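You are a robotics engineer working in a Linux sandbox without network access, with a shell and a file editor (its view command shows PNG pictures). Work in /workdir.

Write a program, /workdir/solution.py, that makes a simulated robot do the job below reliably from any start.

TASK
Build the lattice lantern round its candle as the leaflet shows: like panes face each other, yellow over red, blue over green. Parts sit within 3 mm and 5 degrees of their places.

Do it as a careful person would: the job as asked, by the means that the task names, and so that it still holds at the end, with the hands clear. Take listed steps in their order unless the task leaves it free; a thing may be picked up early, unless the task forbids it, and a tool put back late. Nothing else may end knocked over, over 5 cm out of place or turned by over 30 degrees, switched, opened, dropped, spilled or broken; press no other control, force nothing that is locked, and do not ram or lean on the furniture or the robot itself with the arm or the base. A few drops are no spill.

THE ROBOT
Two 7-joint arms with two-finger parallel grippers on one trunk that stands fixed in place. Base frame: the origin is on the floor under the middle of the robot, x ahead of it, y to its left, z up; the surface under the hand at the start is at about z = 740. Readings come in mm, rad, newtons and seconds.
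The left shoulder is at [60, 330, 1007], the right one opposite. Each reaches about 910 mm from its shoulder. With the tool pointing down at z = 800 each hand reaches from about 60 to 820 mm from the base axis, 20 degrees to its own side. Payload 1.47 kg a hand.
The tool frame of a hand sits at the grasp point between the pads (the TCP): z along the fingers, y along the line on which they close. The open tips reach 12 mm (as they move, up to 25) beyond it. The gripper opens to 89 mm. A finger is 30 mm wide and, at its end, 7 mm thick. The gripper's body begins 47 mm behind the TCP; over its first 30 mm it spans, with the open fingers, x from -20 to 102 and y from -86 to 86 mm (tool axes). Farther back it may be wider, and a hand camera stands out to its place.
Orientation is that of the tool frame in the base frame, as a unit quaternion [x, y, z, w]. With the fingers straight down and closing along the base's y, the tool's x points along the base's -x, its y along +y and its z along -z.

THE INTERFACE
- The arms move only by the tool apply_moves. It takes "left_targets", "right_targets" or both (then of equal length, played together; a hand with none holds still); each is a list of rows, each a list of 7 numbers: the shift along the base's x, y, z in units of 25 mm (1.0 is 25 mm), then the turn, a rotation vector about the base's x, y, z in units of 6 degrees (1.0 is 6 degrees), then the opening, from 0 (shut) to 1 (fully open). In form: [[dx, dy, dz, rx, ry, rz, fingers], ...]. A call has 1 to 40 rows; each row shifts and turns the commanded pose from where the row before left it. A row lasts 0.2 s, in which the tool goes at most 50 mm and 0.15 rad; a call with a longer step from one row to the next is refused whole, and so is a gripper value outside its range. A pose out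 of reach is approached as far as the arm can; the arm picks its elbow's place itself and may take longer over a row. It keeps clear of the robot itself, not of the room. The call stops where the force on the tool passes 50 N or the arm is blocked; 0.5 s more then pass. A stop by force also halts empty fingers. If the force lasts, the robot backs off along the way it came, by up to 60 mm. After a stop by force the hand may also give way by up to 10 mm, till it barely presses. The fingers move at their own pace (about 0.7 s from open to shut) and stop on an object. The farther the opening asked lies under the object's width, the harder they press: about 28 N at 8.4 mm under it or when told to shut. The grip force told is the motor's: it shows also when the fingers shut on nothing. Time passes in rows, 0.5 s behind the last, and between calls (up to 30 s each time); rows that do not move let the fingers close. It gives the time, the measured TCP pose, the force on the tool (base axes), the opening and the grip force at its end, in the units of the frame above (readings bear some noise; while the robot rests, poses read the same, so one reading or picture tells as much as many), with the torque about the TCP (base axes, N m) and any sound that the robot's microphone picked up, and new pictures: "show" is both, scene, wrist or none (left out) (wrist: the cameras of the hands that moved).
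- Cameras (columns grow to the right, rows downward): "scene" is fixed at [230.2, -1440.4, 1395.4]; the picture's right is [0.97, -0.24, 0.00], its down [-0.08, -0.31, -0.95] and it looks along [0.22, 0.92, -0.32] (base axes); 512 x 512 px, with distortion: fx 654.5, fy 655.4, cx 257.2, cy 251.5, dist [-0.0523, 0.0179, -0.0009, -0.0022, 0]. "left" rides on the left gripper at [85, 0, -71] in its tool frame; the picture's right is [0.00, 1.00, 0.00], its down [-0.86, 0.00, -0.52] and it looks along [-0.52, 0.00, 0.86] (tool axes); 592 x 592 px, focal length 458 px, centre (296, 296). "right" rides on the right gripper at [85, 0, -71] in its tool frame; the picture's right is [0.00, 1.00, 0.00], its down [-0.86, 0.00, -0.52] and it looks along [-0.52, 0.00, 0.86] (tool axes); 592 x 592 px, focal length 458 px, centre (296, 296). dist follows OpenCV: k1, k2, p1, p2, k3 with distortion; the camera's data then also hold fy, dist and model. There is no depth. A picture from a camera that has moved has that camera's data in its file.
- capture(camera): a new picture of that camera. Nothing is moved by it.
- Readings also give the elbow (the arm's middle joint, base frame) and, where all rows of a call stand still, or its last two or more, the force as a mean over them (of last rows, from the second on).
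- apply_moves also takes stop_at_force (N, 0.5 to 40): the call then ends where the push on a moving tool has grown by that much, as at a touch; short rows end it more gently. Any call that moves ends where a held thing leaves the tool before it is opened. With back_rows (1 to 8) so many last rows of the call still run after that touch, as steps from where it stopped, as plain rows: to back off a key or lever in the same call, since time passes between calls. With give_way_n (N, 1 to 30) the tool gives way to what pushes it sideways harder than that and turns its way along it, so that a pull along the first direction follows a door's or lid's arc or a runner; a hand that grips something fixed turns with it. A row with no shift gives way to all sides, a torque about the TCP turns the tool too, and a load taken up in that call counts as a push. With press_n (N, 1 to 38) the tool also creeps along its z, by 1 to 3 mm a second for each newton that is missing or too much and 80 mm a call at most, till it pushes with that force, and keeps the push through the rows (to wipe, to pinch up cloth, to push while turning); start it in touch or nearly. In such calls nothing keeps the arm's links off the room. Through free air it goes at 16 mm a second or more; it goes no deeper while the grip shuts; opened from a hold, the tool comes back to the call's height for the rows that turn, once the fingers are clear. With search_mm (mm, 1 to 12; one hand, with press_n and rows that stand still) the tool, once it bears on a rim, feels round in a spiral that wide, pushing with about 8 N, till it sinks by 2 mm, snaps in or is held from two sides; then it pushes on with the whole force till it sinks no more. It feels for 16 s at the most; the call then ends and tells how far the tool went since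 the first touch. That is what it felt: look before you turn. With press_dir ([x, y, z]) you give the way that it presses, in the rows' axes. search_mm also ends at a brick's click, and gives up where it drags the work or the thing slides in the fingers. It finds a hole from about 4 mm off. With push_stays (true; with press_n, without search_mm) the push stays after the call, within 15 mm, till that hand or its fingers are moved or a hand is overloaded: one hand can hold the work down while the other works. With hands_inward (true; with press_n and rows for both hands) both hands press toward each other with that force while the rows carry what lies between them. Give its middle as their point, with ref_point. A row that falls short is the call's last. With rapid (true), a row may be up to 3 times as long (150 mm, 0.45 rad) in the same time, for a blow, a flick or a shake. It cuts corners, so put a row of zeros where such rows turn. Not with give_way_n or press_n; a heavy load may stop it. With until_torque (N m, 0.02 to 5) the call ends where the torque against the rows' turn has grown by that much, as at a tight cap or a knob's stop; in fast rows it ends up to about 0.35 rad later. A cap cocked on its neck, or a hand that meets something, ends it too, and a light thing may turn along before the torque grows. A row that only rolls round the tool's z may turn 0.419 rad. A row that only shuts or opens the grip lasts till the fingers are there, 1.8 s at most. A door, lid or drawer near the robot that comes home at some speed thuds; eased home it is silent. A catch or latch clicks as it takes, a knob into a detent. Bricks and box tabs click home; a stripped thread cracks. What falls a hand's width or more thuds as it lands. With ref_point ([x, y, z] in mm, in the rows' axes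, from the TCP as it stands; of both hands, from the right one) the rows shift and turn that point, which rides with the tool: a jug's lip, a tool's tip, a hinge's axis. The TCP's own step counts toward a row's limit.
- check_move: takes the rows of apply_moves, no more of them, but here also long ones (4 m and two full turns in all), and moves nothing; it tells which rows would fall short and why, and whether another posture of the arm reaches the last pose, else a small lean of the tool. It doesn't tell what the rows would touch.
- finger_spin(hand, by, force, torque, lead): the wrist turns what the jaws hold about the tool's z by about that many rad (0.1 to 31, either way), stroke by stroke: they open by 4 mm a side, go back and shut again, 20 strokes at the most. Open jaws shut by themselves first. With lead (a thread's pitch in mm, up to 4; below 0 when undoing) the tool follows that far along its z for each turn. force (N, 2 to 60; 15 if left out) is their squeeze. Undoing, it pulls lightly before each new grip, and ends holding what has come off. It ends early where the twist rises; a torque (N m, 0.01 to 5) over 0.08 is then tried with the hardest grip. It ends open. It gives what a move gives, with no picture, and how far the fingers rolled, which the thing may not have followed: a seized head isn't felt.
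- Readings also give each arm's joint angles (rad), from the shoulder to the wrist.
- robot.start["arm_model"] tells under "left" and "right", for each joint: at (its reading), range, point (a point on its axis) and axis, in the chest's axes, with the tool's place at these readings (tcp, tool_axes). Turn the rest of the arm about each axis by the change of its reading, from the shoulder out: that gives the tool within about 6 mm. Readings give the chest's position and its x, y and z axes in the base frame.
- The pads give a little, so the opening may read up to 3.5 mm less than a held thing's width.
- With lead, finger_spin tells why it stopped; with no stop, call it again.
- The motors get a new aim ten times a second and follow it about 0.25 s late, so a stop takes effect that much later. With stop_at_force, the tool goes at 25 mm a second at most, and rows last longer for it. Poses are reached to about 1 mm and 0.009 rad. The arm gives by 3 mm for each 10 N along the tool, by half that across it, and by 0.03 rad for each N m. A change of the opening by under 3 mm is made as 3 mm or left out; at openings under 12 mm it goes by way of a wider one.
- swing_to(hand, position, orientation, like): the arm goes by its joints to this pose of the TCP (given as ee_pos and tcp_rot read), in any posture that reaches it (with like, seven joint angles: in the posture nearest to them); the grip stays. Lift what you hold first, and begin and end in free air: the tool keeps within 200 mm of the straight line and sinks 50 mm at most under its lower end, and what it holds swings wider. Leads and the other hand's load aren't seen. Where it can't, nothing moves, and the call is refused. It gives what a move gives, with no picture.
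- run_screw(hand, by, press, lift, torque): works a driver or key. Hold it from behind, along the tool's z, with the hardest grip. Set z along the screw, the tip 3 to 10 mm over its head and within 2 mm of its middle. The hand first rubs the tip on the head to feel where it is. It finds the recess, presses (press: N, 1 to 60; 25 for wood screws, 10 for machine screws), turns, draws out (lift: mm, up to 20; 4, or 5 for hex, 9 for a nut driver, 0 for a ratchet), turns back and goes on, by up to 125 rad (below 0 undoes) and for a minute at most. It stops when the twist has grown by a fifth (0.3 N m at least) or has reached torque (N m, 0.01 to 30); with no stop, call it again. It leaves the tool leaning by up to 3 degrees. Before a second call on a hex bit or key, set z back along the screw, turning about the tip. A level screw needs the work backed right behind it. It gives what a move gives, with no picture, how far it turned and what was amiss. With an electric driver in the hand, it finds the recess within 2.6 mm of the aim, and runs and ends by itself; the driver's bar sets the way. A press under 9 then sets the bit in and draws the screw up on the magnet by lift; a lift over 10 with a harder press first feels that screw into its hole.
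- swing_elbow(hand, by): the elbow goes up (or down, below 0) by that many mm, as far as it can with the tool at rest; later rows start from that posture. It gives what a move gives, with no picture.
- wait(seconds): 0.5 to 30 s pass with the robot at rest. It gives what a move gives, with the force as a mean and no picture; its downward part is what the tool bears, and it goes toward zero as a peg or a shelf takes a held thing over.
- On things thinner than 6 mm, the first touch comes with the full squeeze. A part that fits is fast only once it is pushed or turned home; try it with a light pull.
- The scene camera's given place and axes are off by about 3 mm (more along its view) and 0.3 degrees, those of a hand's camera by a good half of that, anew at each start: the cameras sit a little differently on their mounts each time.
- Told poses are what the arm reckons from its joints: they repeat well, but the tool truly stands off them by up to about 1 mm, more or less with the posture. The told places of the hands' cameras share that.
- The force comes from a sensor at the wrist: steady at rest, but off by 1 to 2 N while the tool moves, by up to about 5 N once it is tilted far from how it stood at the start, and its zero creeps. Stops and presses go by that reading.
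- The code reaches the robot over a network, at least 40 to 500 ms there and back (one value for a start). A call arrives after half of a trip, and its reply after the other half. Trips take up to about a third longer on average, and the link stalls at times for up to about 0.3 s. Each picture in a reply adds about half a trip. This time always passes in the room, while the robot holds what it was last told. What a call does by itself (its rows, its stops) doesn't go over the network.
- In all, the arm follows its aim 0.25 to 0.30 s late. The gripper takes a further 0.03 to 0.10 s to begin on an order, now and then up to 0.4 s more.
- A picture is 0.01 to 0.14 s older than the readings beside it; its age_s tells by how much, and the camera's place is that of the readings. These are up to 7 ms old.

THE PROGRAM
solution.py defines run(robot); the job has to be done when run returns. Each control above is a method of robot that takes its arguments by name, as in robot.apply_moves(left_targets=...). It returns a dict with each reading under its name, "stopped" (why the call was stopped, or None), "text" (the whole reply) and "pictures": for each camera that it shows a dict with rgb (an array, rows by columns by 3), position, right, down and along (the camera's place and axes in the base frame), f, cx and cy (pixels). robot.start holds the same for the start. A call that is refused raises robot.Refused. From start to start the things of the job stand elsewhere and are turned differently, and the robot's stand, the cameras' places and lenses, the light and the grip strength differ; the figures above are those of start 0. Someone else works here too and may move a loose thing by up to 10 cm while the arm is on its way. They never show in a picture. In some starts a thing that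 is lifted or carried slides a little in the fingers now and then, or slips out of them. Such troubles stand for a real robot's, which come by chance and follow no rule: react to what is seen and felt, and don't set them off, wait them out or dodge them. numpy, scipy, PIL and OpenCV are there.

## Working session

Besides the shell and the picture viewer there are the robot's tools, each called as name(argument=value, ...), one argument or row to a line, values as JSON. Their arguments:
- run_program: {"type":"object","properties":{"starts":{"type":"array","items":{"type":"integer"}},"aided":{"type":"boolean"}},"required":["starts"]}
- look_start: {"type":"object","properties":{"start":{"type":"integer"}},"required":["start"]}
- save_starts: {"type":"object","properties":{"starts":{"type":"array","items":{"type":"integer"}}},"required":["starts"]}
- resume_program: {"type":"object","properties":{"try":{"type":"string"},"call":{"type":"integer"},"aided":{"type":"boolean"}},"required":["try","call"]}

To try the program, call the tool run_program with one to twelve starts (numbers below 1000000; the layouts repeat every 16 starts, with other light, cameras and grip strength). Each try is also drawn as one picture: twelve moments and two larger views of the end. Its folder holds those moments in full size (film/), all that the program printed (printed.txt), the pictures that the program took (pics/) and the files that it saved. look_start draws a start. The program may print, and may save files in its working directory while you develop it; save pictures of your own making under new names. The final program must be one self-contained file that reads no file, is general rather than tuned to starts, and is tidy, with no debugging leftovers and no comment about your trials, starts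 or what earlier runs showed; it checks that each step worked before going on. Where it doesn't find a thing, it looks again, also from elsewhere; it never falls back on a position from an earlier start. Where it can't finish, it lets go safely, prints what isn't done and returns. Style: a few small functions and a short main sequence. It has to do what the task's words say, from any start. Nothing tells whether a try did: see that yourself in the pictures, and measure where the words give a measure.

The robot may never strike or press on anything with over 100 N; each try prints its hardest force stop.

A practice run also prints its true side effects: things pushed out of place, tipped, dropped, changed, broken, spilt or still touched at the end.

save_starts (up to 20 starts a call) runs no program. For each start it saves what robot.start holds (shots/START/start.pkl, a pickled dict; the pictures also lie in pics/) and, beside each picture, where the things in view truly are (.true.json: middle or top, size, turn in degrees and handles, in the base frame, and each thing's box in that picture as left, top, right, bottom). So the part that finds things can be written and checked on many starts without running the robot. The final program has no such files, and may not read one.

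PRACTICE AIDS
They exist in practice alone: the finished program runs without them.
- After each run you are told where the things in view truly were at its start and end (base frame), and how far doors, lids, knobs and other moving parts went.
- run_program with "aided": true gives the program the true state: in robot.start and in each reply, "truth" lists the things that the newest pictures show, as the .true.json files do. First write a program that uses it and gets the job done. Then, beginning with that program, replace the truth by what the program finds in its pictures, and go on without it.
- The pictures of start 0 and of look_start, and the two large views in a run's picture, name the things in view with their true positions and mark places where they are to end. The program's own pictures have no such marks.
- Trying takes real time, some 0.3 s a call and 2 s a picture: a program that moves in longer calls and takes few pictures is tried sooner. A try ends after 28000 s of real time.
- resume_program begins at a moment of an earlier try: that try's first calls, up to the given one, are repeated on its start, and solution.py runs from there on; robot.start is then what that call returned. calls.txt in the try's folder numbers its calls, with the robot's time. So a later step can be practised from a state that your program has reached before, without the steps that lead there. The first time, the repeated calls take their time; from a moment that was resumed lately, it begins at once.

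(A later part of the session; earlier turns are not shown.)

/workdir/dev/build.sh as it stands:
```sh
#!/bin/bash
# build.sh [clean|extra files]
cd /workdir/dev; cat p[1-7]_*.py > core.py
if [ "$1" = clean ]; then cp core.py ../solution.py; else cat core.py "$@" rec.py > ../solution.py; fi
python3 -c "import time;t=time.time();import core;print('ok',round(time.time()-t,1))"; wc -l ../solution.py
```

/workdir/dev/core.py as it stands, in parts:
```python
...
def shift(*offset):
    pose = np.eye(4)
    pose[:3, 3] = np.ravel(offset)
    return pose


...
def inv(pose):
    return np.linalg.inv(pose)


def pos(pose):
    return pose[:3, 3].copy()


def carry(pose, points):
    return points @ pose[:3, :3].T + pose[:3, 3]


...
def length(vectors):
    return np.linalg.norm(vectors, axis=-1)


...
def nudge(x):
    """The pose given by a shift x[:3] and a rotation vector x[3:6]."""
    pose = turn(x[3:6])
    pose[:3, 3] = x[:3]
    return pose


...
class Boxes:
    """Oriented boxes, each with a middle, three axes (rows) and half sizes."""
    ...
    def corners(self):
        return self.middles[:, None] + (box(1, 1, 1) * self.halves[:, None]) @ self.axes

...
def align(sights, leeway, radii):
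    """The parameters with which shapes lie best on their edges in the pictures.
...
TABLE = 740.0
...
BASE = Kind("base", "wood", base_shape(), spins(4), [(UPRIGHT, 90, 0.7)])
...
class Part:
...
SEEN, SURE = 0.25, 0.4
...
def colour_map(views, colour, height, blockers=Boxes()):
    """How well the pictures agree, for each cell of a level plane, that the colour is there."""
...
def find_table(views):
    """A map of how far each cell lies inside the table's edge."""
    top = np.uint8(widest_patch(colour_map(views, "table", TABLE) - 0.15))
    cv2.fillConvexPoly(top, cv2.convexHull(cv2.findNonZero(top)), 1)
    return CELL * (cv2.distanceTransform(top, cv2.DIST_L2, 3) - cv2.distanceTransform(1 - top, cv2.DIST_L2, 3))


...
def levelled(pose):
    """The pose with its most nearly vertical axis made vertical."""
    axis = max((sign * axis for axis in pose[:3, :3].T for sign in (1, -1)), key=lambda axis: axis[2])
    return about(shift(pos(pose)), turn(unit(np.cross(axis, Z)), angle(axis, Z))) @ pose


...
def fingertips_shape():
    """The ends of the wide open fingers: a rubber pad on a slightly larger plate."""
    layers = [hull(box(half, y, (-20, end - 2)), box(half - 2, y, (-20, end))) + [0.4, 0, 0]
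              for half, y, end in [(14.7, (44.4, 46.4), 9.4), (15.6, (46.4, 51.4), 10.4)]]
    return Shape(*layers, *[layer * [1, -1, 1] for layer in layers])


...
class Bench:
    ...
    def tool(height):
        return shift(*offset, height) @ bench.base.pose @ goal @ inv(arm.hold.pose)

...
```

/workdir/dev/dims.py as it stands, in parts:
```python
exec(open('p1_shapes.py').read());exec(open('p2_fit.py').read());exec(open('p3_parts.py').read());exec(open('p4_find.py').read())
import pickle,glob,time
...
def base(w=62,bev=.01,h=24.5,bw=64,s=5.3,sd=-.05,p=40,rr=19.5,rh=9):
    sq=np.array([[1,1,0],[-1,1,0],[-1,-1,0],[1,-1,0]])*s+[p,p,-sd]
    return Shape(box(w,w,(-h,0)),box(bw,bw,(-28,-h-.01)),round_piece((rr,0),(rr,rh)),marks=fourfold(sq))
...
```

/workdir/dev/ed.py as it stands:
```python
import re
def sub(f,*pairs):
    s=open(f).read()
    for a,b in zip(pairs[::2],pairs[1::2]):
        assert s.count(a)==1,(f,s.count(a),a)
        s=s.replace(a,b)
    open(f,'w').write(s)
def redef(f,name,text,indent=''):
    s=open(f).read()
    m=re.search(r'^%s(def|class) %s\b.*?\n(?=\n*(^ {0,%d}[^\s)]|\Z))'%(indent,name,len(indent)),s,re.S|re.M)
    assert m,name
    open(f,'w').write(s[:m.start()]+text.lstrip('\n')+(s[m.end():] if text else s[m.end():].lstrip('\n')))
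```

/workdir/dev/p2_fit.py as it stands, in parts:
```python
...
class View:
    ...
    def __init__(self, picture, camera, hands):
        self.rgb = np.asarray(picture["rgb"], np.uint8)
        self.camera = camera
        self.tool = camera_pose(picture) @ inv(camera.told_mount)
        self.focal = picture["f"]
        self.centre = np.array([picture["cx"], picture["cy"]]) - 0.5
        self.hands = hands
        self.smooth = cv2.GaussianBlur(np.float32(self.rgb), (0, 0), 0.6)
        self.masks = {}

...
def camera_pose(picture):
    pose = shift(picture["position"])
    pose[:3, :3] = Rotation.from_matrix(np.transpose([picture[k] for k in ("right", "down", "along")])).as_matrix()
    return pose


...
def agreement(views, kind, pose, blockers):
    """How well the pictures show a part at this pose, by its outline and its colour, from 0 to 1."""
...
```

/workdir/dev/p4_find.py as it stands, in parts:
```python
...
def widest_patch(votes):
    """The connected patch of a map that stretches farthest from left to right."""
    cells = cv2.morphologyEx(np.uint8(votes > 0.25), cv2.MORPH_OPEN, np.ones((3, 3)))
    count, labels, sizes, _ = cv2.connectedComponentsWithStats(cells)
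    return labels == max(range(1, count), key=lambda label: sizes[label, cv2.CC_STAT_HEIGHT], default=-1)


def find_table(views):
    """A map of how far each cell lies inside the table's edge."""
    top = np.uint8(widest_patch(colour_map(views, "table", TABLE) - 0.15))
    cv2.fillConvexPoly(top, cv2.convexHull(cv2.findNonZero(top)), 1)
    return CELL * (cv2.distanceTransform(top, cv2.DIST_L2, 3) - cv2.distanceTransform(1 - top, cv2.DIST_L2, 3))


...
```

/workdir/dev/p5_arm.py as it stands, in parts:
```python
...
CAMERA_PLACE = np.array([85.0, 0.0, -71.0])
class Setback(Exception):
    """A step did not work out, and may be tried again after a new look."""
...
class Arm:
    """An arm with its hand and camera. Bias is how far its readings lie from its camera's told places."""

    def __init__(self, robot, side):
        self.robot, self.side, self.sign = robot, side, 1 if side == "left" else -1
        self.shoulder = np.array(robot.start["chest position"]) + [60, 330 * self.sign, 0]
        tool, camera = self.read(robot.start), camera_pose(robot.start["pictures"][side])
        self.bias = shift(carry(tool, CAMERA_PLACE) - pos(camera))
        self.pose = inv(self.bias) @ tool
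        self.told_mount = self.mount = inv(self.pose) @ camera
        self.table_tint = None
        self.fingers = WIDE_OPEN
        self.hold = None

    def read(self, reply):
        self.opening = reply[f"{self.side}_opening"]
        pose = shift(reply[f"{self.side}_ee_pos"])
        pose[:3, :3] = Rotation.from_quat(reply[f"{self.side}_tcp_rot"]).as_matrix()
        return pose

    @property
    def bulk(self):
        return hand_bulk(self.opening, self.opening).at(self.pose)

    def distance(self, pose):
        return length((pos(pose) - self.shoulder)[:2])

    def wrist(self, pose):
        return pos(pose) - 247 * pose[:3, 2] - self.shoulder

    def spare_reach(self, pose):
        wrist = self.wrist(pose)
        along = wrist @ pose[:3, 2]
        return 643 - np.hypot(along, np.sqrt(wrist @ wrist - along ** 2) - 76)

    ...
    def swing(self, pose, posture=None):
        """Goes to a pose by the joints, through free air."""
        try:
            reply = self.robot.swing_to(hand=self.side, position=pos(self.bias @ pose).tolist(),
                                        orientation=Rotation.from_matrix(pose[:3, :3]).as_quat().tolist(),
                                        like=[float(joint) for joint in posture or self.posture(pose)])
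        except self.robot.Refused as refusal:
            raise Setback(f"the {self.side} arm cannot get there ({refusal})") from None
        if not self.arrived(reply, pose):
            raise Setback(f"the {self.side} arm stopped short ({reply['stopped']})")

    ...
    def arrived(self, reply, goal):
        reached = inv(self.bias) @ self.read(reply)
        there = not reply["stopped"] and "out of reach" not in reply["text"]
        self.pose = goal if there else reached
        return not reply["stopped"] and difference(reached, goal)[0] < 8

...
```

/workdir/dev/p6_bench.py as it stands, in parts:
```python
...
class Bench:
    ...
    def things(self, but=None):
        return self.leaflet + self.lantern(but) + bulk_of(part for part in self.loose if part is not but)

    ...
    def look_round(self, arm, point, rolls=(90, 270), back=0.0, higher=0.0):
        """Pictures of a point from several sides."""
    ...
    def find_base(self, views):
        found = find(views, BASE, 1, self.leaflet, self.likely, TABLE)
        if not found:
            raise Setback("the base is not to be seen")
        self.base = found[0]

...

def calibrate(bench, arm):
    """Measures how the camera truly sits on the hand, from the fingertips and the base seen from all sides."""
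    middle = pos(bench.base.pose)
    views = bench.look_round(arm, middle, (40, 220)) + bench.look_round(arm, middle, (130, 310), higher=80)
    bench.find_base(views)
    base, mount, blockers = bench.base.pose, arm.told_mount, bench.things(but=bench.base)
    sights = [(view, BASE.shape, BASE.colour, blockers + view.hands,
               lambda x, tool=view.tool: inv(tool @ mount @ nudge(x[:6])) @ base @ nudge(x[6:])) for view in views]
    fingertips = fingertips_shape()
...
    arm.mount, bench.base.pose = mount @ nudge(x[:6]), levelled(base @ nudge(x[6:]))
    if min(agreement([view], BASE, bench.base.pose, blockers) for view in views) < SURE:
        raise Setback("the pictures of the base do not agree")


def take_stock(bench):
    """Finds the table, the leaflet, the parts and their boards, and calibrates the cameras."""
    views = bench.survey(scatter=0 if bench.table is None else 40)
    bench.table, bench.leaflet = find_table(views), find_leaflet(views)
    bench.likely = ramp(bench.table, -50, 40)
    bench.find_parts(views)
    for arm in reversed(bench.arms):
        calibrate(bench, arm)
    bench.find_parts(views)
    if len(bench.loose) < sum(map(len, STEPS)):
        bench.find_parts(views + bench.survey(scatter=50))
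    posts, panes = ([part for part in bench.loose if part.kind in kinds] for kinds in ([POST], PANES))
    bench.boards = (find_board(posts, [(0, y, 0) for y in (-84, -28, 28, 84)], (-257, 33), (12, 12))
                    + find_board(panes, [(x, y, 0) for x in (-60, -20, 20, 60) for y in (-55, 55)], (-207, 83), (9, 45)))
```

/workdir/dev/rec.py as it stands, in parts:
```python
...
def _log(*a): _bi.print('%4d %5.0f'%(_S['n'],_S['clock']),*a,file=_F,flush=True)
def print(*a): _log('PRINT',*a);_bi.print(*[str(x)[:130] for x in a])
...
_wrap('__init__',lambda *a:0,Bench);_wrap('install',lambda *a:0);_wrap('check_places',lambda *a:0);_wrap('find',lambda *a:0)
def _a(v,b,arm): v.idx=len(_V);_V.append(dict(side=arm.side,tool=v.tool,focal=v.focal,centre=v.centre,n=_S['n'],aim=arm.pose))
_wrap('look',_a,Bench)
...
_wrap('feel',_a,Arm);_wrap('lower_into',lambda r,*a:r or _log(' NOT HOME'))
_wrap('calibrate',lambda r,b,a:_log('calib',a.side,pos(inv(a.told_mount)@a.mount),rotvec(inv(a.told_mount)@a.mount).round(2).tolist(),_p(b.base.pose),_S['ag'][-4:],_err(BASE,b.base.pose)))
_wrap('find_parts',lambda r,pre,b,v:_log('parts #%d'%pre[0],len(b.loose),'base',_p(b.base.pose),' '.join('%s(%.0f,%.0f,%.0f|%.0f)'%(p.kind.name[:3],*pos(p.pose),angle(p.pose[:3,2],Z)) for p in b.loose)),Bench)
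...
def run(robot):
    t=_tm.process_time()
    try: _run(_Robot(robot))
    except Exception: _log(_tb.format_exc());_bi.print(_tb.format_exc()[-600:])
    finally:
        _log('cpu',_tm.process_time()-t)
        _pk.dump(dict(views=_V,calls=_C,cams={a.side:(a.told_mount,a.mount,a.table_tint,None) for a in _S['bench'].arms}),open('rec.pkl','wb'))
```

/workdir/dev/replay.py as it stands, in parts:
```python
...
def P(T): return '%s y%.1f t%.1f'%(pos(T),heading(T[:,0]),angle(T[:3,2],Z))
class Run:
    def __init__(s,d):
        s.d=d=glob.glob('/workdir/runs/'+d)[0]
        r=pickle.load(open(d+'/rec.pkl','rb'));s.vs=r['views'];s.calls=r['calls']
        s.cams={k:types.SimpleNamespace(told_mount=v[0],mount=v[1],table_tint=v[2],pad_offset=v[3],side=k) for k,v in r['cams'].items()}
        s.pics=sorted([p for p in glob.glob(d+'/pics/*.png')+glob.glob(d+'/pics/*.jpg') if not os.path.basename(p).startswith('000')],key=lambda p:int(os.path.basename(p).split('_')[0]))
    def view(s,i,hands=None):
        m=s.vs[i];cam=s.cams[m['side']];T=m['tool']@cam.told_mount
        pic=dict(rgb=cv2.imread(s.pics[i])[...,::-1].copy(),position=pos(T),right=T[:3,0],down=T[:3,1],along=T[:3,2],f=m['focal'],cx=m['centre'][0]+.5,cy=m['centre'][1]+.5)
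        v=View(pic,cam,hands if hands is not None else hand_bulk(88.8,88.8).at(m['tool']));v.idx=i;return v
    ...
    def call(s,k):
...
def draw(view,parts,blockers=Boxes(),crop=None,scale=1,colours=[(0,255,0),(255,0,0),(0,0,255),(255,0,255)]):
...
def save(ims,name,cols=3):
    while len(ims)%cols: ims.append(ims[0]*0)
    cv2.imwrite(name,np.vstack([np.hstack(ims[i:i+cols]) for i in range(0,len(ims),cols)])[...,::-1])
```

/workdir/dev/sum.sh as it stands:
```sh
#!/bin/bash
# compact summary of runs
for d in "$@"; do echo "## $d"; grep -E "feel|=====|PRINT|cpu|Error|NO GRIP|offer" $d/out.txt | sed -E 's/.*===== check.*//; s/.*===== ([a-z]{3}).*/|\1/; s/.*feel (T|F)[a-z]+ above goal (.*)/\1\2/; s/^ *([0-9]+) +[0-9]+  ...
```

```bash
cd /workdir; W=520 bash dev/sum.sh runs/012_*; grep -v "  !" runs/012_start7/out.txt | awk '/===== roof/{n++} n==1' | cut -c1-130 | sed -E 's/\[0\.[0-9]+, [^]]*\]//' | head -12
```

```text
## runs/012_start1
F0.0 F0.0 |can T0.0 |pos <183 post is not where it was seen.> |pos <233 post is not where it was seen.> |pos <283 post is not where it was seen.> |pos <333 post is not where it was seen.> |pos <383 post is not where it was seen.> |pos <434 post is not where it was seen.> |pos <484 post is not where it was seen.> |pos <535 post is not where it was seen.> <536 Not done: post, post, post, post, red pane, red pane, green > n536 t820 cpu119 

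## runs/012_start2
F0.0 F0.0 |can T-0.8 |pos T0.2 |pos T0.5 |pos T0.6 |pos T4.5 |red T1.0 |red T1.0 |gre T1.2 |gre T0.9 |rai T-0.4 |rai T-0.2 |rai T-0.4 |rai T-0.1 |blu T1.3 |blu T1.2 |yel T0.1 |yel T1.2 |top T-1.4 |roo <785 roof does not go into its place.> F0.0 |roo <842 roof has moved.> |roo <972 roof does not go into its place.> F0.0 |roo <1106 roof does not go into its place.> F0.0 |roo <1240 roof does not go into its place.> F0.0 |roo <1302 left arm stopped short (stopped in row 8 (left hand): the he> |roo <1431 roof does not g

## runs/012_start3
F0.0 F0.0 |can T0.3 |pos F-8.0 |pos F-8.0 |pos T7.8 |pos F-8.0 |red T1.0 |red T1.7 |gre <345 green pane is not where it was seen.> |gre T3.4 |gre T1.4 |rai T0.3 |rai T0.3 |rai T1.0 |rai HO T0.3 |blu T0.8 |blu <656 blue pane is not where it was seen.> |blu T8.0 |yel T52.7 T3.2 |yel T2.6 |top T-1.4 |roo <950 roof does not go into its place.> F0.0 |roo <1090 roof does not go into its place.> F0.0 |roo <1230 roof does not go into its place.> F0.0 |roo <1370 roof does not go into its place.> F0.0 |roo <1510 roof does no

## runs/012_start4
|can HO T-0.2 |pos T7.5 T-0.2 |pos T-3.4 |pos F-8.0 |pos T-3.6 |red T1.2 |red T2.0 |gre T1.6 |gre <378 right arm stopped short (stopped in row 4 (right hand): the > |gre NG <431 there was no room to take the green pane.> |gre NG <481 there was no room to take the green pane.> |gre NG <531 there was no room to take the green pane.> |gre NG <581 there was no room to take the green pane.> |gre NG <631 there was no room to take the green pane.> |gre NG <681 there was no room to take the green pane.> |gre NG <731 there 

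## runs/012_start6
F0.0 F0.0 |can HO T0.4 |pos T1.3 |pos T1.4 |pos T1.3 |pos T1.1 |red T1.0 |red T1.5 |gre T1.1 |gre T1.5 |rai T0.9 |rai T1.1 |rai T1.7 |rai NG NG F0.0 <534 there was no room to take the rail.> |rai NG NG F0.0 <602 there was no room to take the rail.> |rai NG NG F0.0 <670 there was no room to take the rail.> |rai NG NG F0.0 <738 there was no room to take the rail.> |rai NG NG F0.0 <806 there was no room to take the rail.> |rai NG NG F0.0 <874 there was no room to take the rail.> |rai NG NG F0.0 <942 there was no room 

## runs/012_start7
F0.0 T5.3 |can T-1.3 |pos T1.3 |pos F-8.0 |pos T-0.4 |pos F-8.0 |red T1.4 |red T2.1 |gre T1.4 |gre T1.4 |rai T-1.2 |rai T-0.5 |rai T-0.6 |rai T-0.9 |blu T1.4 |blu T1.4 |yel T1.8 |yel T1.0 |top T-0.7 |roo <771 roof does not go into its place.> T6.0 |roo <905 roof does not go into its place.> T6.2 |roo <1039 roof does not go into its place.> F0.0 |roo <1173 roof does not go into its place.> T6.2 |roo <1307 roof does not go into its place.> F0.0 |roo <1441 roof does not go into its place.> F0.0 |roo <1575 roof does no

## runs/012_start8
F0.0 F0.0 |can <142 candle is not where it was seen.> |can <192 candle is not where it was seen.> |can <242 candle is not where it was seen.> |can <292 candle is not where it was seen.> |can <342 candle is not where it was seen.> |can <392 candle is not where it was seen.> |can <442 candle is not where it was seen.> |can <492 candle is not where it was seen.> <493 Not done: candle, post, post, post, post, red pane, red pane> n493 t896 cpu113 

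## runs/012_start9
F0.0 F0.0 |can HO T1.1 |pos T1.0 |pos T3.7 |pos T0.8 |pos T0.8 |red T2.1 |red T1.5 |gre T2.2 |gre T2.5 |rai T5.4 T0.3 |rai HO T0.9 |rai T0.6 |rai HO T1.3 |blu T2.5 |blu T1.9 |yel T2.1 |yel T51.5 T2.2 <763 yellow pane is not in its place.> |yel <802 no yellow pane is to be seen.> |yel <840 no yellow pane is to be seen.> |yel <878 no yellow pane is to be seen.> |yel <916 no yellow pane is to be seen.> |yel <954 no yellow pane is to be seen.> |yel <992 no yellow pane is to be seen.> |yel <1030 no yellow pane is to be 

 682   978 ===== roof [  0.    0.  126.5]
 689   991  measure #137 roof [568.4 281.9 757.1] y-0.2 t0.0 d1.2 s0.63 
 694   997  last look #138 [568.3 281.2 757.1] y-0.3 t0.0 s0.47 
 697  1002  grasped left op 21.9 cost 0 depth 23.5 side 0 lean 0 roll 185
 700  1008   swing l [572.7  -2.9 986.4] [ 1.   2.2 -0.3]  [0.58, 0.49, 0.0, 1.33, 0.0,
 702  1009  held #139 [-0.5  0.1 -2.1] [-0.  -0.2 -0.1] s0.54 
 702  1009  lantern #140 False [0. 0. 0.] [ 0. -0. -0.]  ERR [ 0.6 -1.5  1.1] 0 tilt0
 711  1021  NOT HOME
 714  1026  held #141 [0.  0.  0.1] [ 0.   0.2 -0.1] s0.54 
 714  1026  lantern #142 False [0. 0. 0.] [-0.  0. -0.]  ERR [-0.1 -1.2  1.1] -0 tilt0
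 723  1038  NOT HOME
 726  1043  held #143 [-0.  -0.   0.1] [ 0.  0. -0.] s0.55 
```

```bash
cd /workdir; grep -B4 -A2 "left the tool" runs/012_start4/out.txt | cut -c1-190 | head -7;  grep -B3 -A2 "left the tool" runs/012_start2/out.txt | cut -c1-190 | head -6; grep "lantern #" runs/012_start[237]/out.txt | grep False | awk 'NR%25==1' | sed -E 's/.*\] (\[[^]]*\]) ERR.*/\1/'; for s in 1 8 3 9; do grep -B3 -m1 "PRINT" runs/012_start$s/out.txt | grep -v "  !" | cut -c1-150; done;  grep -B2 "PRINT.*blue pane is" runs/012_start3/out.txt | cut -c1-150; grep -B8 -m1 "PRINT" runs/012_start6/out.txt | cut -c1-150
```

```text
 361   591 ===== green pane [40. -0. 24.]
 368   601  measure #65 green pane [645.3 -48.  775.9] y90.0 t0.0 d0.9 s0.57 ERR [1.3 0.  1.9] -0 tilt0
 373   610  last look #66 [645.4 -47.5 775.9] y89.9 t0.0 s0.69 ERR [1.4 0.5 1.9] -0 tilt0
 376   615  grasped right op 3.9 cost 0 depth 19.0 side 0 lean 0 roll 116
 378   618   ! apply r [643.4 -47.1 898.7] F [-0.1 -0.2  0.3] op 0.0 ['stopped in row 4 (right hand): the held thing left the tool; the commanded pose is now the measured one']
 378   618 PRINT Setback: the right arm stopped short (stopped in row 4 (right hand): the held thing left the tool; the commanded pose is now the measured one).
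 419   680 parts #67 11 base [494.2 139.4 768.1] y36.2 t0.0 top(410,-61,757|0) roo(534,508,759|0) blu(604,-158,775|4) blu(525,-48,775|0) yel(645,-158,774|0) yel(565,-48,775|0) gre(613,-51,75
1292  2161  measure #203 roof [562.6 329.3 758.9] y61.4 t0.0 d0.8 s0.68 
1297  2168  last look #204 [562.6 329.6 759. ] y-118.5 t0.0 s0.61 
1300  2174  grasped left op 21.6 cost 0 depth 23.5 side 0 lean 0 roll 182
1302  2178   ! apply l [561.6 329.9 987.2] F [0.4 0.2 0.2] op 0.0 ['heard: thud', 'stopped in row 8 (left hand): the held thing left the tool; the commanded pose is now the measured one']
1302  2178 PRINT Setback: the left arm stopped short (stopped in row 8 (left hand): the held thing left the tool; the commanded pose is now the measured one).
1342  2238 parts #205 1 base [600.7  -1.3 768.5] y84.5 t0.0 roo(540,318,759|0)
[0.42, 0.0, 0.0, 0.0, 0.0, 0.63]
[0.38, 0.0, 0.0, 0.0, 0.0, 0.6]
[0.39, 0.0, 0.0, 0.0, 0.0, 0.57]
[0.4, 0.0, 0.0, 0.0, 0.0, 0.57]
[0.49, 0.0, 0.0, 0.0, 0.0, 0.56]
[0.5, 0.0, 0.0, 0.0, 0.0, 0.54]
 170   277 ===== post [40.  40.  55.5]
 177   289  measure #14 post [ 572.7 -211.4  757.7] y5.9 t93.3 d3.6 s0.12 
 183   296  measure #15 post [ 572.4 -211.3  756.8] y5.9 t94.2 d3.1 s0.16 
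 183   296 PRINT Setback: the post is not where it was seen.
 129   248 ===== candle [ 0.   0.  22.5]
 136   262  measure #6 candle [ 523.8 -712.4  764. ] y90.1 t97.2 d6.7 s0.24 
 142   272  measure #7 candle [ 523.1 -717.3  763.4] y90.0 t100.1 d8.2 s0.26 
 142   272 PRINT Setback: the candle is not where it was seen.
 332   547 ===== green pane [-40.   0.  24.]
 339   558  measure #57 green pane [ 618.3 -384.4  779.8] y80.3 t5.8 d4.4 s0.01 ERR [-4.7 -0.4  5.8] 0 tilt7
 345   566  measure #58 green pane [ 619.  -382.6  781.7] y80.0 t3.1 d5.6 s0.18 ERR [-4.   1.4  7.7] -0 tilt7
 345   566 PRINT Setback: the green pane is not where it was seen.
 763  1248  measure #147 blue pane [564.2  13.4 856. ] y70.8 t0.0 d2.3 s0.64 ERR [1.2 0.4 2. ] -0 tilt0
 763  1248  measure #148 yellow pane [588.3 -37.4 855.6] y160.5 t0.0 d2.0 s0.67 ERR [0.3 0.6 1.6] -1 tilt0
 763  1248  measure #149 yellow pane [615.1  37.9 856.8] y-20.0 t0.0 d3.1 s0.63 ERR [1.1 0.9 2.8] 0 tilt0
 763  1248 PRINT Setback: the yellow pane is not in its place.
 650  1054  measure #117 blue pane [ 702.6 -398.   777.6] y80.1 t0.0 d1.7 s0.00 ERR [-9.4  2.   3.6] 0 tilt8
 656  1063  measure #118 blue pane [ 702.8 -396.5  778.6] y78.7 t0.0 d1.8 s0.14 ERR [-9.2  3.5  4.6] -1 tilt8
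 656  1063 PRINT Setback: the blue pane is not where it was seen.
 504   753 ===== rail [40. -0. 55.]
 512   764  measure #92 rail [488.8 347.4 747.8] y171.4 t0.0 d0.4 s0.76 ERR [0.8 0.4 0.8] 0 tilt0
 512   764  NO GRIP
 512   764  NO GRIP
 518   773  measure #93 roof [525.9 270.4 759.6] y0.2 t0.0 d0.3 s0.75 
 523   780  last look #94 [526.  270.4 759.6] y-179.8 t0.0 s0.56 
 526   784  grasped left op 22.0 cost 0 depth 23.5 side 0 lean 0 roll 187
 531   795  feel False above goal 0.0
 534   800 PRINT Setback: there was no room to take the rail.
```

```bash
cd /workdir/dev; cat > t.py <<'EOF'
from replay import *
ims=[]
def add(d,k,i,h=140):
    r=Run(d);b,a=r.call(k);v=a[0][i]
    im=draw(v,[Part(a[1],a[4])],a[3],scale=1,crop=(pos(a[4]),h));ims.append(cv2.resize(im,(400,400),interpolation=cv2.INTER_CUBIC))
add('012_start1',14,0,250);add('012_start8',6,0,250);add('012_start3',57,0);add('012_start3',117,0);add('012_start4',68,0,200);add('012_start4',68,1,200);add('012_start6',92,0,200);add('012_start6',92,1,200)
save(ims,'/tmp/o.png',4)
EOF
python3 t.py; for s in 1 8 3; do grep "parts #" ../runs/012_start$s/out.txt | sed -n 2p | cut -c1-560; done
```

```text
  63    99 parts #1 14 base [613.6 153.9 768.8] y42.9 t0.0 top(425,-245,758|0) pos(607,-112,757|90) pos(572,-195,755|90) can(497,310,773|0) blu(608,-209,775|0) blu(521,-105,775|0) yel(648,-206,775|0) gre(641,-96,774|0) gre(529,-214,775|0) red(600,-124,775|8) rai(369,300,758|0) rai(667,350,747|88) rai(837,70,749|93) rai(849,5,748|6)
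  63   114 parts #1 13 base [586.   65.1 768.5] y74.9 t0.0 top(560,-240,758|0) pos(765,253,819|0) can(528,-710,761|90) blu(682,-162,775|0) blu(736,-286,776|0) yel(720,-171,775|0) yel(775,-295,775|0) gre(801,-187,775|5) gre(657,-268,775|3) red(760,-179,775|0) red(696,-277,772|0) rai(602,244,758|0) rai(501,236,755|18)
  63   110 parts #1 19 base [644.9  -6.9 770.6] y30.6 t0.0 top(530,-374,758|0) roo(592,394,758|14) pos(723,181,819|0) pos(723,294,820|0) pos(724,349,820|0) pos(723,237,817|0) can(676,287,774|5) blu(638,-275,776|8) blu(698,-396,778|6) yel(675,-281,777|0) yel(735,-402,777|0) gre(619,-382,776|6) gre(752,-294,775|4) red(657,-389,777|0) red(717,-287,776|6) rai(543,167,758|0) rai(639,125,748|90) rai(458,152,757|16) rai(471,239,761|3)
```

View /tmp/o.png

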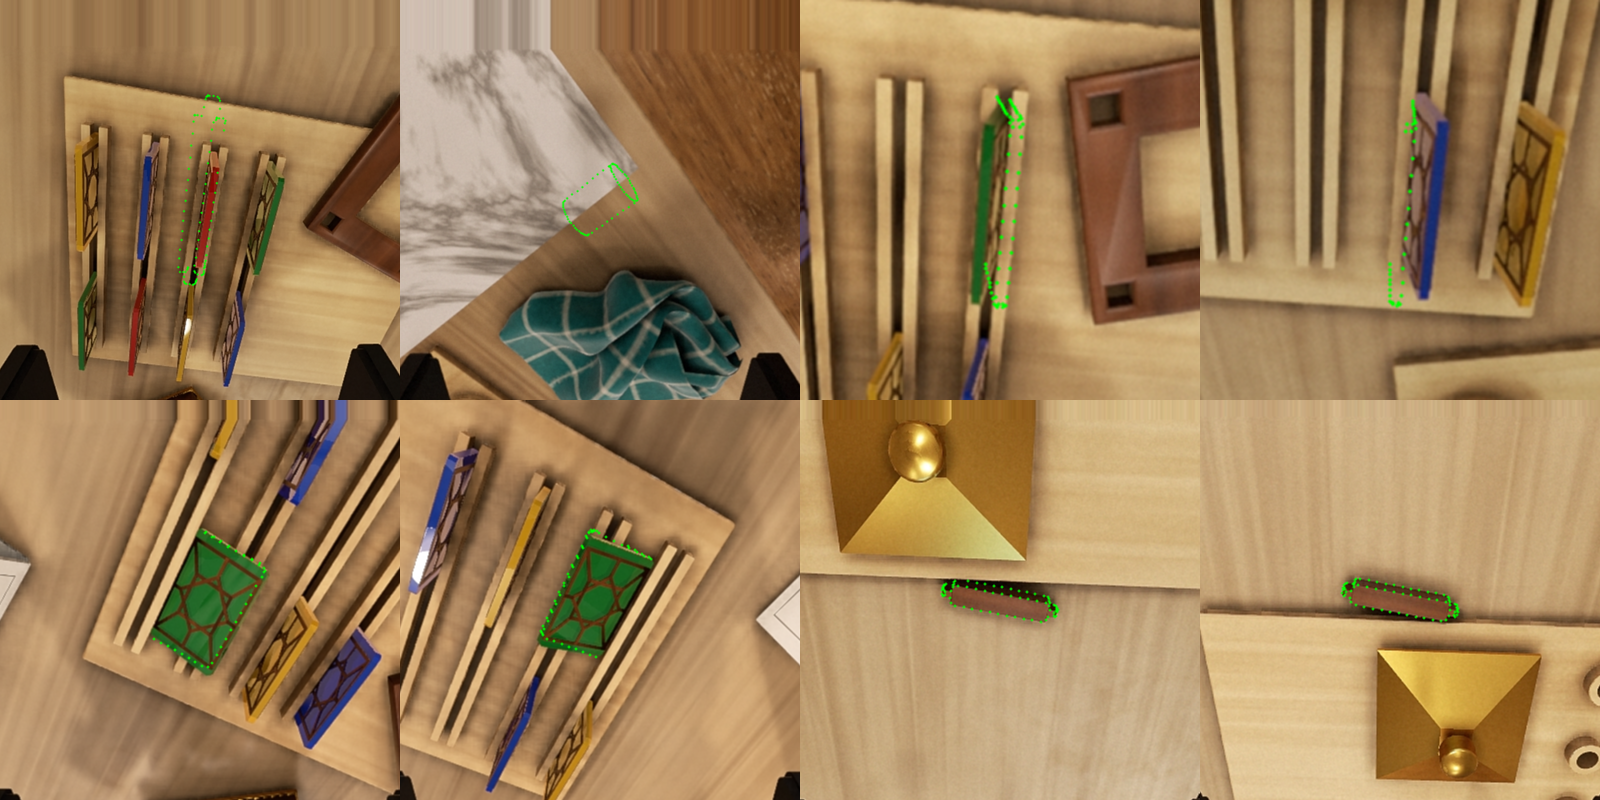

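```bash
cd /workdir/dev; cat > t.py <<'EOF'
from replay import *
ims=[]
for s in(1,8,3,4):
    r=Run('012_start%d'%s);b,(v,)=r.call(1)
    t=find_table(v);m=colour_map(v,'table',TABLE)
    im=np.uint8(np.dstack([m,m,np.maximum(m,.5*(t>0))])*255)
    ims.append(np.ascontiguousarray(im.transpose(1,0,2)[::-1,::-1]))
    print(s,b.leaflet.middles,[np.round(c.table_tint,2).tolist() for c in r.cams.values()])
    if s in(1,8): ims.append(np.vstack([np.hstack([cv2.resize(v[i].rgb,(175,190)) for i in row]) for row in([0,2,3,5],[6,8,9,11])]))
save(ims,'/tmp/o.png',2)
EOF
python3 t.py; grep -h calib ../runs/012_*/out.txt | cut -c12-170
```

```text
1 [[948.4 392.4 870.4]] [[0.20999999344348907, -0.3700000047683716, 5.019999980926514], [0.2199999988079071, -0.3700000047683716, 4.920000076293945]]
8 [[993.4  52.3 870.4]] [[0.1899999976158142, -0.33000001311302185, 5.099999904632568], [0.23999999463558197, -0.36000001430511475, 4.960000038146973]]
3 [[938.6  93.4 870.4]] [[0.18000000715255737, -0.3499999940395355, 5.050000190734863], [0.20000000298023224, -0.3400000035762787, 5.010000228881836]]
4 [[837.  153.5 870.4]] [[0.2199999988079071, -0.3400000035762787, 4.880000114440918], [0.2199999988079071, -0.3199999928474426, 5.130000114440918]]
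calib right [0.9 0.5 0.1] [0.06, -0.01, 0.13] [612.9 155.4 768.1] y42.9 t0.0 [0.72, 0.66, 0.77, 0.67] ERR [-0.1  1.4  0.6] -0 tilt0
calib left [-0.   0.4 -1.6] [0.05, -0.02, 0.01] [613.8 153.5 768.4] y43.0 t0.0 [0.73, 0.71, 0.71, 0.74] ERR [ 0.8 -0.5  0.9] 0 tilt0
calib right [ 1.9  0.8 -4. ] [0.11, 0.05, -0.07] [630.1 -20.9 768.6] y85.0 t0.0 [0.67, 0.67, 0.73, 0.7] ERR [-0.9  1.1  1.1] 0 tilt0
calib left [1.2 2.6 1. ] [-0.21, -0.08, 0.06] [630.8 -22.2 768.3] y84.9 t0.0 [0.7, 0.66, 0.69, 0.72] ERR [-0.2 -0.2  0.8] -0 tilt0
calib right [-1.   1.5 -4.1] [0.02, -0.01, 0.05] [644.3  -6.3 768.6] y30.8 t0.0 [0.66, 0.65, 0.71, 0.65] ERR [-0.7  1.7  1.1] -0 tilt0
calib left [ 1.1 -0.4 -6. ] [-0.1, -0.08, -0.19] [646.7  -8.2 768.5] y30.7 t0.0 [0.69, 0.6, 0.67, 0.69] ERR [ 1.7 -0.2  1. ] -0 tilt0
calib right [ 0.6  0.4 -4.2] [-0.01, -0.17, -0.12] [494.6 139.7 767.8] y36.3 t0.0 [0.7, 0.73, 0.79, 0.71] ERR [ 0.6 -0.3  0.3] 0 tilt0
calib left [ 0.  -2.  -3.4] [0.26, -0.03, 0.14] [493.6 139.5 767.4] y36.2 t0.0 [0.69, 0.69, 0.67, 0.72] ERR [-0.4 -0.5 -0.1] 0 tilt0
calib right [-1.4 -1.   0.6] [-0.07, 0.23, 0.11] [614.4 -38.3 767.9] y63.9 t0.0 [0.7, 0.68, 0.75, 0.7] ERR [1.4 0.7 0.4] -0 tilt0
calib left [0.3 0.2 0.6] [0.02, 0.07, -0.02] [614.3 -39.  768.9] y63.9 t0.0 [0.75, 0.68, 0.73, 0.7] ERR [ 1.3 -0.   1.4] -0 tilt0
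calib right [-1.3  0.6 -1.2] [0.06, -0.07, 0.09] [614.3 -30.3 769. ] y48.1 t0.0 [0.7, 0.7, 0.7, 0.7] ERR [ 0.3 -1.3  1.5] 0 tilt0
calib left [-0.7  2.1 -0.5] [0.23, -0.01, 0.16] [613.6 -28.6 765.2] y48.0 t0.0 [0.72, 0.77, 0.75, 0.78] ERR [-0.4  0.4 -2.3] 0 tilt0
calib right [ 1.1 -1.   2.2] [-0.03, -0.13, 0.14] [586.8  65.7 768.1] y74.7 t0.0 [0.68, 0.66, 0.75, 0.74] ERR [ 1.8 -0.3  0.6] -0 tilt0
calib left [-1.  -0.3 -0.7] [-0.1, -0.07, 0.05] [585.6  65.4 767.8] y74.7 t0.0 [0.68, 0.67, 0.75, 0.76] ERR [ 0.6 -0.6  0.3] -0 tilt0
calib right [ 0.3 -0.3 -0.1] [0.15, 0.01, -0.06] [715.6  40.3 768.7] y70.4 t0.0 [0.69, 0.63, 0.66, 0.67] ERR [1.6 0.3 1.2] -1 tilt0
calib left [-1.5 -0.9 -2.6] [0.05, 0.05, 0.04] [713.9  40.  767.6] y70.5 t0.0 [0.73, 0.63, 0.67, 0.61] ERR [-0.1  0.   0.1] -1 tilt0
```

View /tmp/o.png

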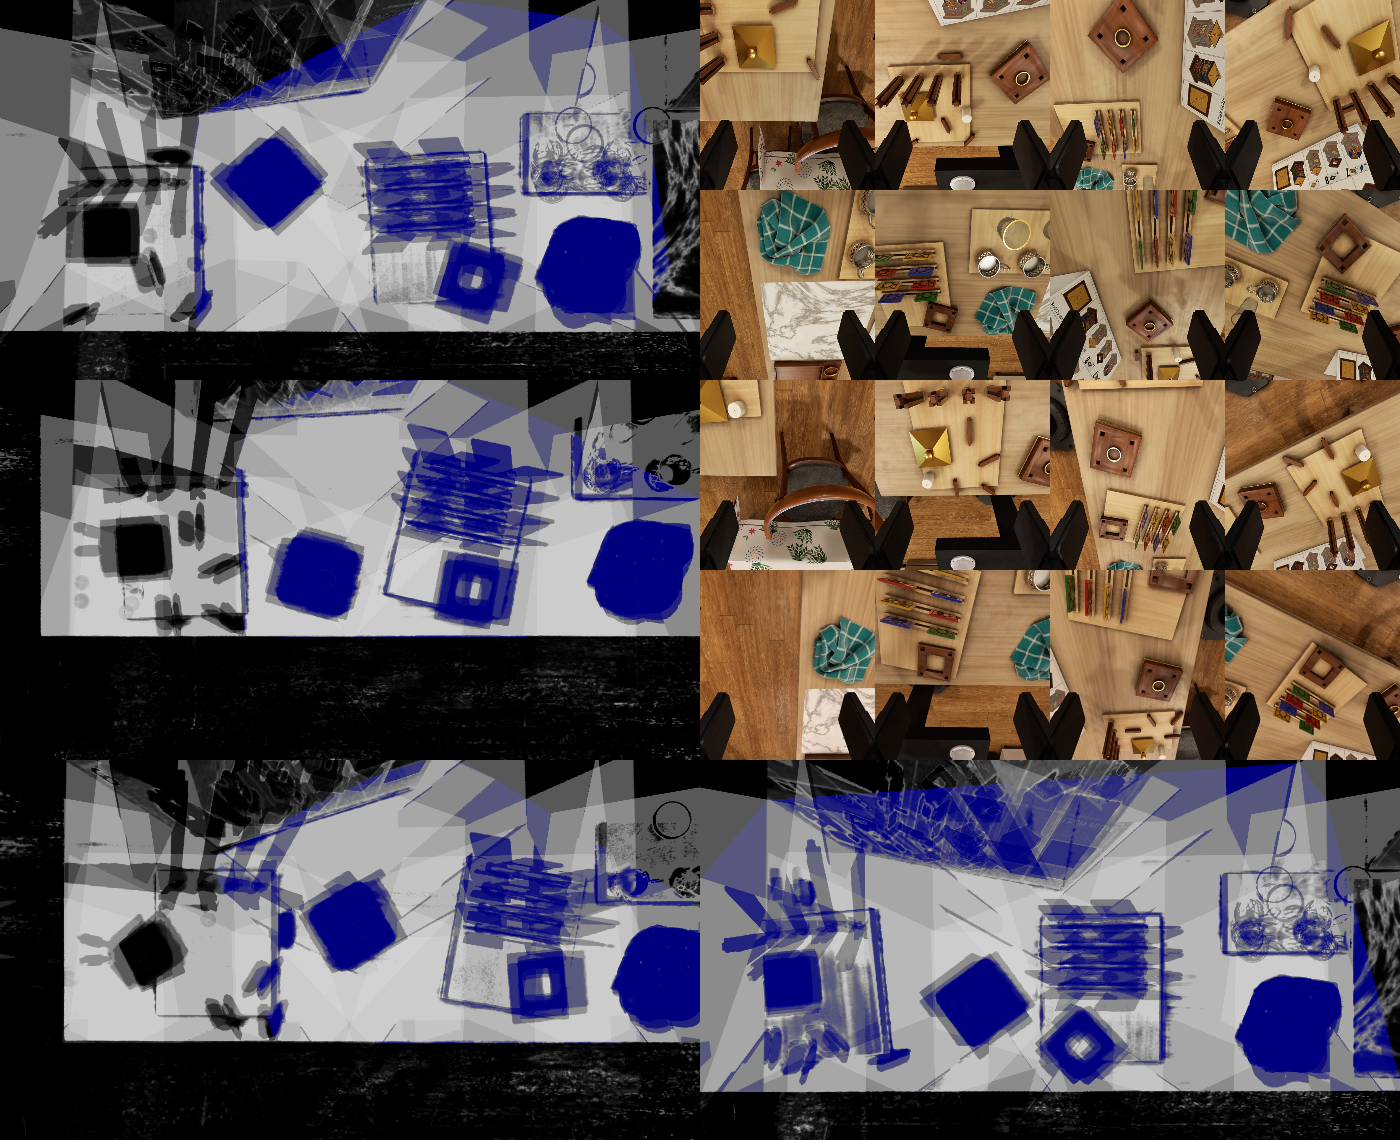

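```bash
cd /workdir/dev; python3 - <<'EOF'
from ed import *
sub('p4_find.py','''    top = np.uint8(widest_patch(colour_map(views, "table", TABLE) - 0.15))
''','''    top = cv2.morphologyEx(np.uint8(colour_map(views, "table", TABLE) > 0.4), cv2.MORPH_OPEN, np.ones((15, 15)))
''')
EOF
bash build.sh; cat > t.py <<'EOF'
from replay import *
np.set_printoptions(precision=2)
class FV(View):
    pass
for s in(1,2,3,4,6,7,8,9):
    r=Run('012_start%d'%s);b,(v,)=r.call(1)
    tb=[t for t in r.truth if 'base' in t['name']][0]
    for side,idx in(('right',range(12,16)),('left',range(16,20))):
        views=[r.view(i) for i in idx];mount=r.cams[side].told_mount;base=b.base.pose;bl=b.things(but=b.base)
        out=[]
        for lf,lc in((1e-4,1e-4),(1,1e-4)):
            F=lambda x:np.diag([1+x[12]/100,1+x[12]/100,1,1])
            sights=[(view,BASE.shape,'wood',bl+view.hands,lambda x,tool=view.tool:F(x)@inv(tool@mount@nudge(x[:6]))@base@nudge(x[6:12])) for view in views]
            ft=fingertips_shape()
            sights+=[(view,ft,'black',Boxes(),lambda x:F(x)@inv(mount@nudge(x[:6]))) for view in views]
            x=align(sights,[1.5,1.5,3,.17,.17,.17,5,5,5,2,2,3,lf],(14,10,6,3,2,2))
            out+= [x[:3],'f%.2f'%x[12],'err',pos(base@nudge(x[6:12]))-tb['centre']-10*Z,'|']
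        print(s,side[0],*out)
EOF
python3 t.py
```

```text
ok 0.4
1498 ../solution.py
1 r [0.92 0.53 0.1 ] f-0.00 err [-0.08  1.36  0.08] | [0.92 0.48 0.26] f-0.14 err [-0.09  1.34  0.25] |
1 l [-0.    0.38 -1.59] f-0.00 err [ 0.76 -0.46  0.36] | [-0.    0.37 -1.57] f-0.02 err [ 0.76 -0.46  0.4 ] |
2 r [ 1.88  0.85 -4.  ] f-0.00 err [-0.95  1.1   0.58] | [ 1.87  0.72 -3.62] f-0.31 err [-0.95  1.1   1.02] |
2 l [1.16 2.6  1.03] f0.00 err [-0.16 -0.18  0.34] | [1.15 2.71 0.66] f0.31 err [-0.16 -0.19 -0.03] |
3 r [-0.96  1.54 -4.1 ] f-0.00 err [-0.71  1.74  0.57] | [-0.95  1.52 -4.08] f-0.02 err [-0.71  1.74  0.61] |
3 l [ 1.13 -0.35 -6.04] f0.00 err [ 1.67 -0.16  0.47] | [ 1.13 -0.28 -6.3 ] f0.20 err [ 1.67 -0.16  0.19] |
4 r [ 0.61  0.36 -4.17] f0.00 err [ 0.64 -0.34 -0.17] | [ 0.61  0.43 -4.42] f0.20 err [ 0.63 -0.34 -0.43] |
4 l [ 0.04 -1.97 -3.4 ] f-0.00 err [-0.36 -0.47 -0.61] | [ 0.03 -1.98 -3.37] f-0.03 err [-0.35 -0.47 -0.57] |
6 r [-1.38 -1.02  0.64] f0.00 err [ 1.38  0.74 -0.06] | [-1.36 -0.86  0.11] f0.44 err [ 1.38  0.75 -0.65] |
6 l [0.34 0.24 0.58] f0.00 err [ 1.28 -0.05  0.92] | [0.35 0.24 0.57] f0.01 err [ 1.28 -0.05  0.92] |
7 r [-1.29  0.6  -1.24] f0.00 err [ 0.29 -1.33  1.  ] | [-1.3   0.61 -1.27] f0.03 err [ 0.29 -1.32  0.96] |
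7 l [-0.71  2.09 -0.53] f-0.00 err [-0.43  0.4  -2.77] | [-0.72  1.8   0.41] f-0.78 err [-0.47  0.37 -1.66] |
8 r [ 1.1  -1.02  2.25] f0.00 err [ 1.81 -0.33  0.08] | [ 1.11 -0.87  1.75] f0.41 err [ 1.83 -0.32 -0.47] |
8 l [-0.99 -0.27 -0.66] f0.00 err [ 0.58 -0.62 -0.15] | [-0.99 -0.23 -0.81] f0.13 err [ 0.57 -0.62 -0.33] |
9 r [ 0.27 -0.27 -0.13] f0.00 err [1.58 0.28 0.63] | [ 0.26 -0.21 -0.32] f0.16 err [1.61 0.3  0.44] |
9 l [-1.51 -0.94 -2.64] f0.00 err [-0.11  0.01 -0.38] | [-1.51 -0.9  -2.75] f0.08 err [-0.09  0.01 -0.5 ] |
```

```bash
cd /workdir/dev; python3 - <<'EOF'
from ed import *
sub('p5_arm.py','''    """An arm with its hand and camera. Bias is how far its readings lie from its camera's told places."""
''','''    """An arm with its hand and camera.

    Bias is how far its readings lie from its camera's told places. Offset is added
    to both, so that the two arms agree on where things are.
    """
''','''        tool, camera = self.read(robot.start), camera_pose(robot.start["pictures"][side])
        self.bias = shift(carry(tool, CAMERA_PLACE) - pos(camera))
        self.pose = inv(self.bias) @ tool
''','''        self.bias = self.offset = np.zeros(3)
        camera = camera_pose(robot.start["pictures"][side])
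        self.bias = carry(self.read(robot.start), CAMERA_PLACE) - pos(camera)
        self.pose = self.read(robot.start)
''','''shift(reply[f"{self.side}_ee_pos"])''','''shift(reply[f"{self.side}_ee_pos"] - self.bias + self.offset)''','pos(self.bias @ pose).tolist()','(pos(pose) + self.bias - self.offset).tolist()','inv(self.bias) @ self.read(reply)','self.read(reply)')
sub('p2_fit.py','''        self.tool = camera_pose(picture) @ inv(camera.told_mount)
''','''        self.told_tool = camera_pose(picture) @ inv(camera.told_mount)
''','''    @property
    def pose(self):
''','''    @property
    def tool(self):
        return shift(self.camera.offset) @ self.told_tool

    @property
    def pose(self):
''')
redef('p6_bench.py','calibrate','''
def calibrate(bench, arm, middle):
    """Measures how the camera sits on the hand, from the fingertips and the base seen from all sides.

    The arm's offset is then chosen so that it sees the top of the base at middle.
    """
    views = bench.look_round(arm, middle, (40, 220)) + bench.look_round(arm, middle, (130, 310), higher=80)
    bench.find_base(views)
    base, mount, blockers = bench.base.pose, arm.told_mount, bench.things(but=bench.base)
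    sights = [(view, BASE.shape, BASE.colour, blockers + view.hands,
               lambda x, tool=view.tool: inv(tool @ mount @ nudge(x[:6])) @ base @ nudge(x[6:])) for view in views]
    fingertips = fingertips_shape()
    sights += [(view, fingertips, "black", Boxes(), lambda x: inv(mount @ nudge(x[:6]))) for view in views]
    x = align(sights, [1.5, 1.5, 3, 0.17, 0.17, 0.17, 5, 5, 5, 2, 2, 3], (14, 10, 6, 3, 2, 2))
    arm.mount, base = mount @ nudge(x[:6]), levelled(base @ nudge(x[6:]))
    if min(agreement([view], BASE, base, blockers) for view in views) < SURE or length(middle - pos(base)) > 8:
        raise Setback("the pictures of the base do not agree")
    change = middle - pos(base)
    arm.offset, arm.pose, bench.base.pose = arm.offset + change, shift(change) @ arm.pose, shift(change) @ base
''')
sub('p6_bench.py','''    for arm in reversed(bench.arms):
        calibrate(bench, arm)
''','''    middle = pos(bench.base.pose) * [1, 1, 0] + (TABLE - BASE.shape.corners[:, 2].min()) * Z
    for arm in reversed(bench.arms):
        calibrate(bench, arm, middle)
''')
sub('rec.py',"lambda r,b,a:_log('calib',a.side,","lambda r,b,a,m:_log('calib',a.side,'off',a.offset,","tool=v.tool,","tool=v.told_tool,","a.table_tint,None","a.table_tint,a.offset")
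sub('replay.py','pad_offset=v[3]','offset=v[3] if v[3] is not None and np.ndim(v[3])==1 else np.zeros(3)')
EOF
bash build.sh; cat > t.py <<'EOF'
from replay import *
ims=[]
def add(d,k,i,h=75):
    r=Run(d);b,a=r.call(k);v=a[0][i]
    im=draw(v,[Part(a[1],a[4])],a[3],scale=3,crop=(pos(a[4]),h));ims.append(im)
r=Run('012_start4')
ks=[k for k,c in enumerate(r.calls) if c[0]=='measure' and 'pane' in c[2][1][1]]
add('012_start4',ks[0],0,85);add('012_start4',ks[0],1,85);add('012_start4',68,0,85)
save(ims,'/tmp/o.png',3)
b,a=r.call(68);print(P(a[4]),b.boards.middles[-3:],b.boards.halves[-3:])
EOF
python3 t.py; grep -h "measure.*green" ../runs/012_start4/out.txt | tail -4 | cut -c1-120
```

```text
ok 0.4
1512 ../solution.py
[618.1 -54.6 759.1] y89.8 t99.6 [[ 605.6  -48.3  755.5]
 [ 645.5 -158.3  755.5]
 [ 645.6  -48.3  755.5]] [[ 9.  45.   5.5]
 [ 9.  45.   5.5]
 [ 9.  45.   5.5]]
 675  1106  measure #83 green pane [617.8 -55.1 758.3] y88.3 t97.3 d6.6 s0.51 ERR [ 3.8 -0.1 -5.7] -2 tilt59
 681  1114  measure #84 green pane [617.7 -55.2 761.9] y87.7 t105.8 d9.0 s0.56 ERR [ 3.7 -0.2 -2.1] -2 tilt59
 725  1187  measure #86 green pane [615.  -55.2 764.2] y89.9 t120.4 d8.3 s0.78 ERR [ 1.  -0.2  0.2] -0 tilt59
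 731  1196  measure #87 green pane [615.1 -55.2 764.1] y89.9 t120.1 d8.3 s0.80 ERR [ 1.1 -0.2  0.1] -0 tilt59
```

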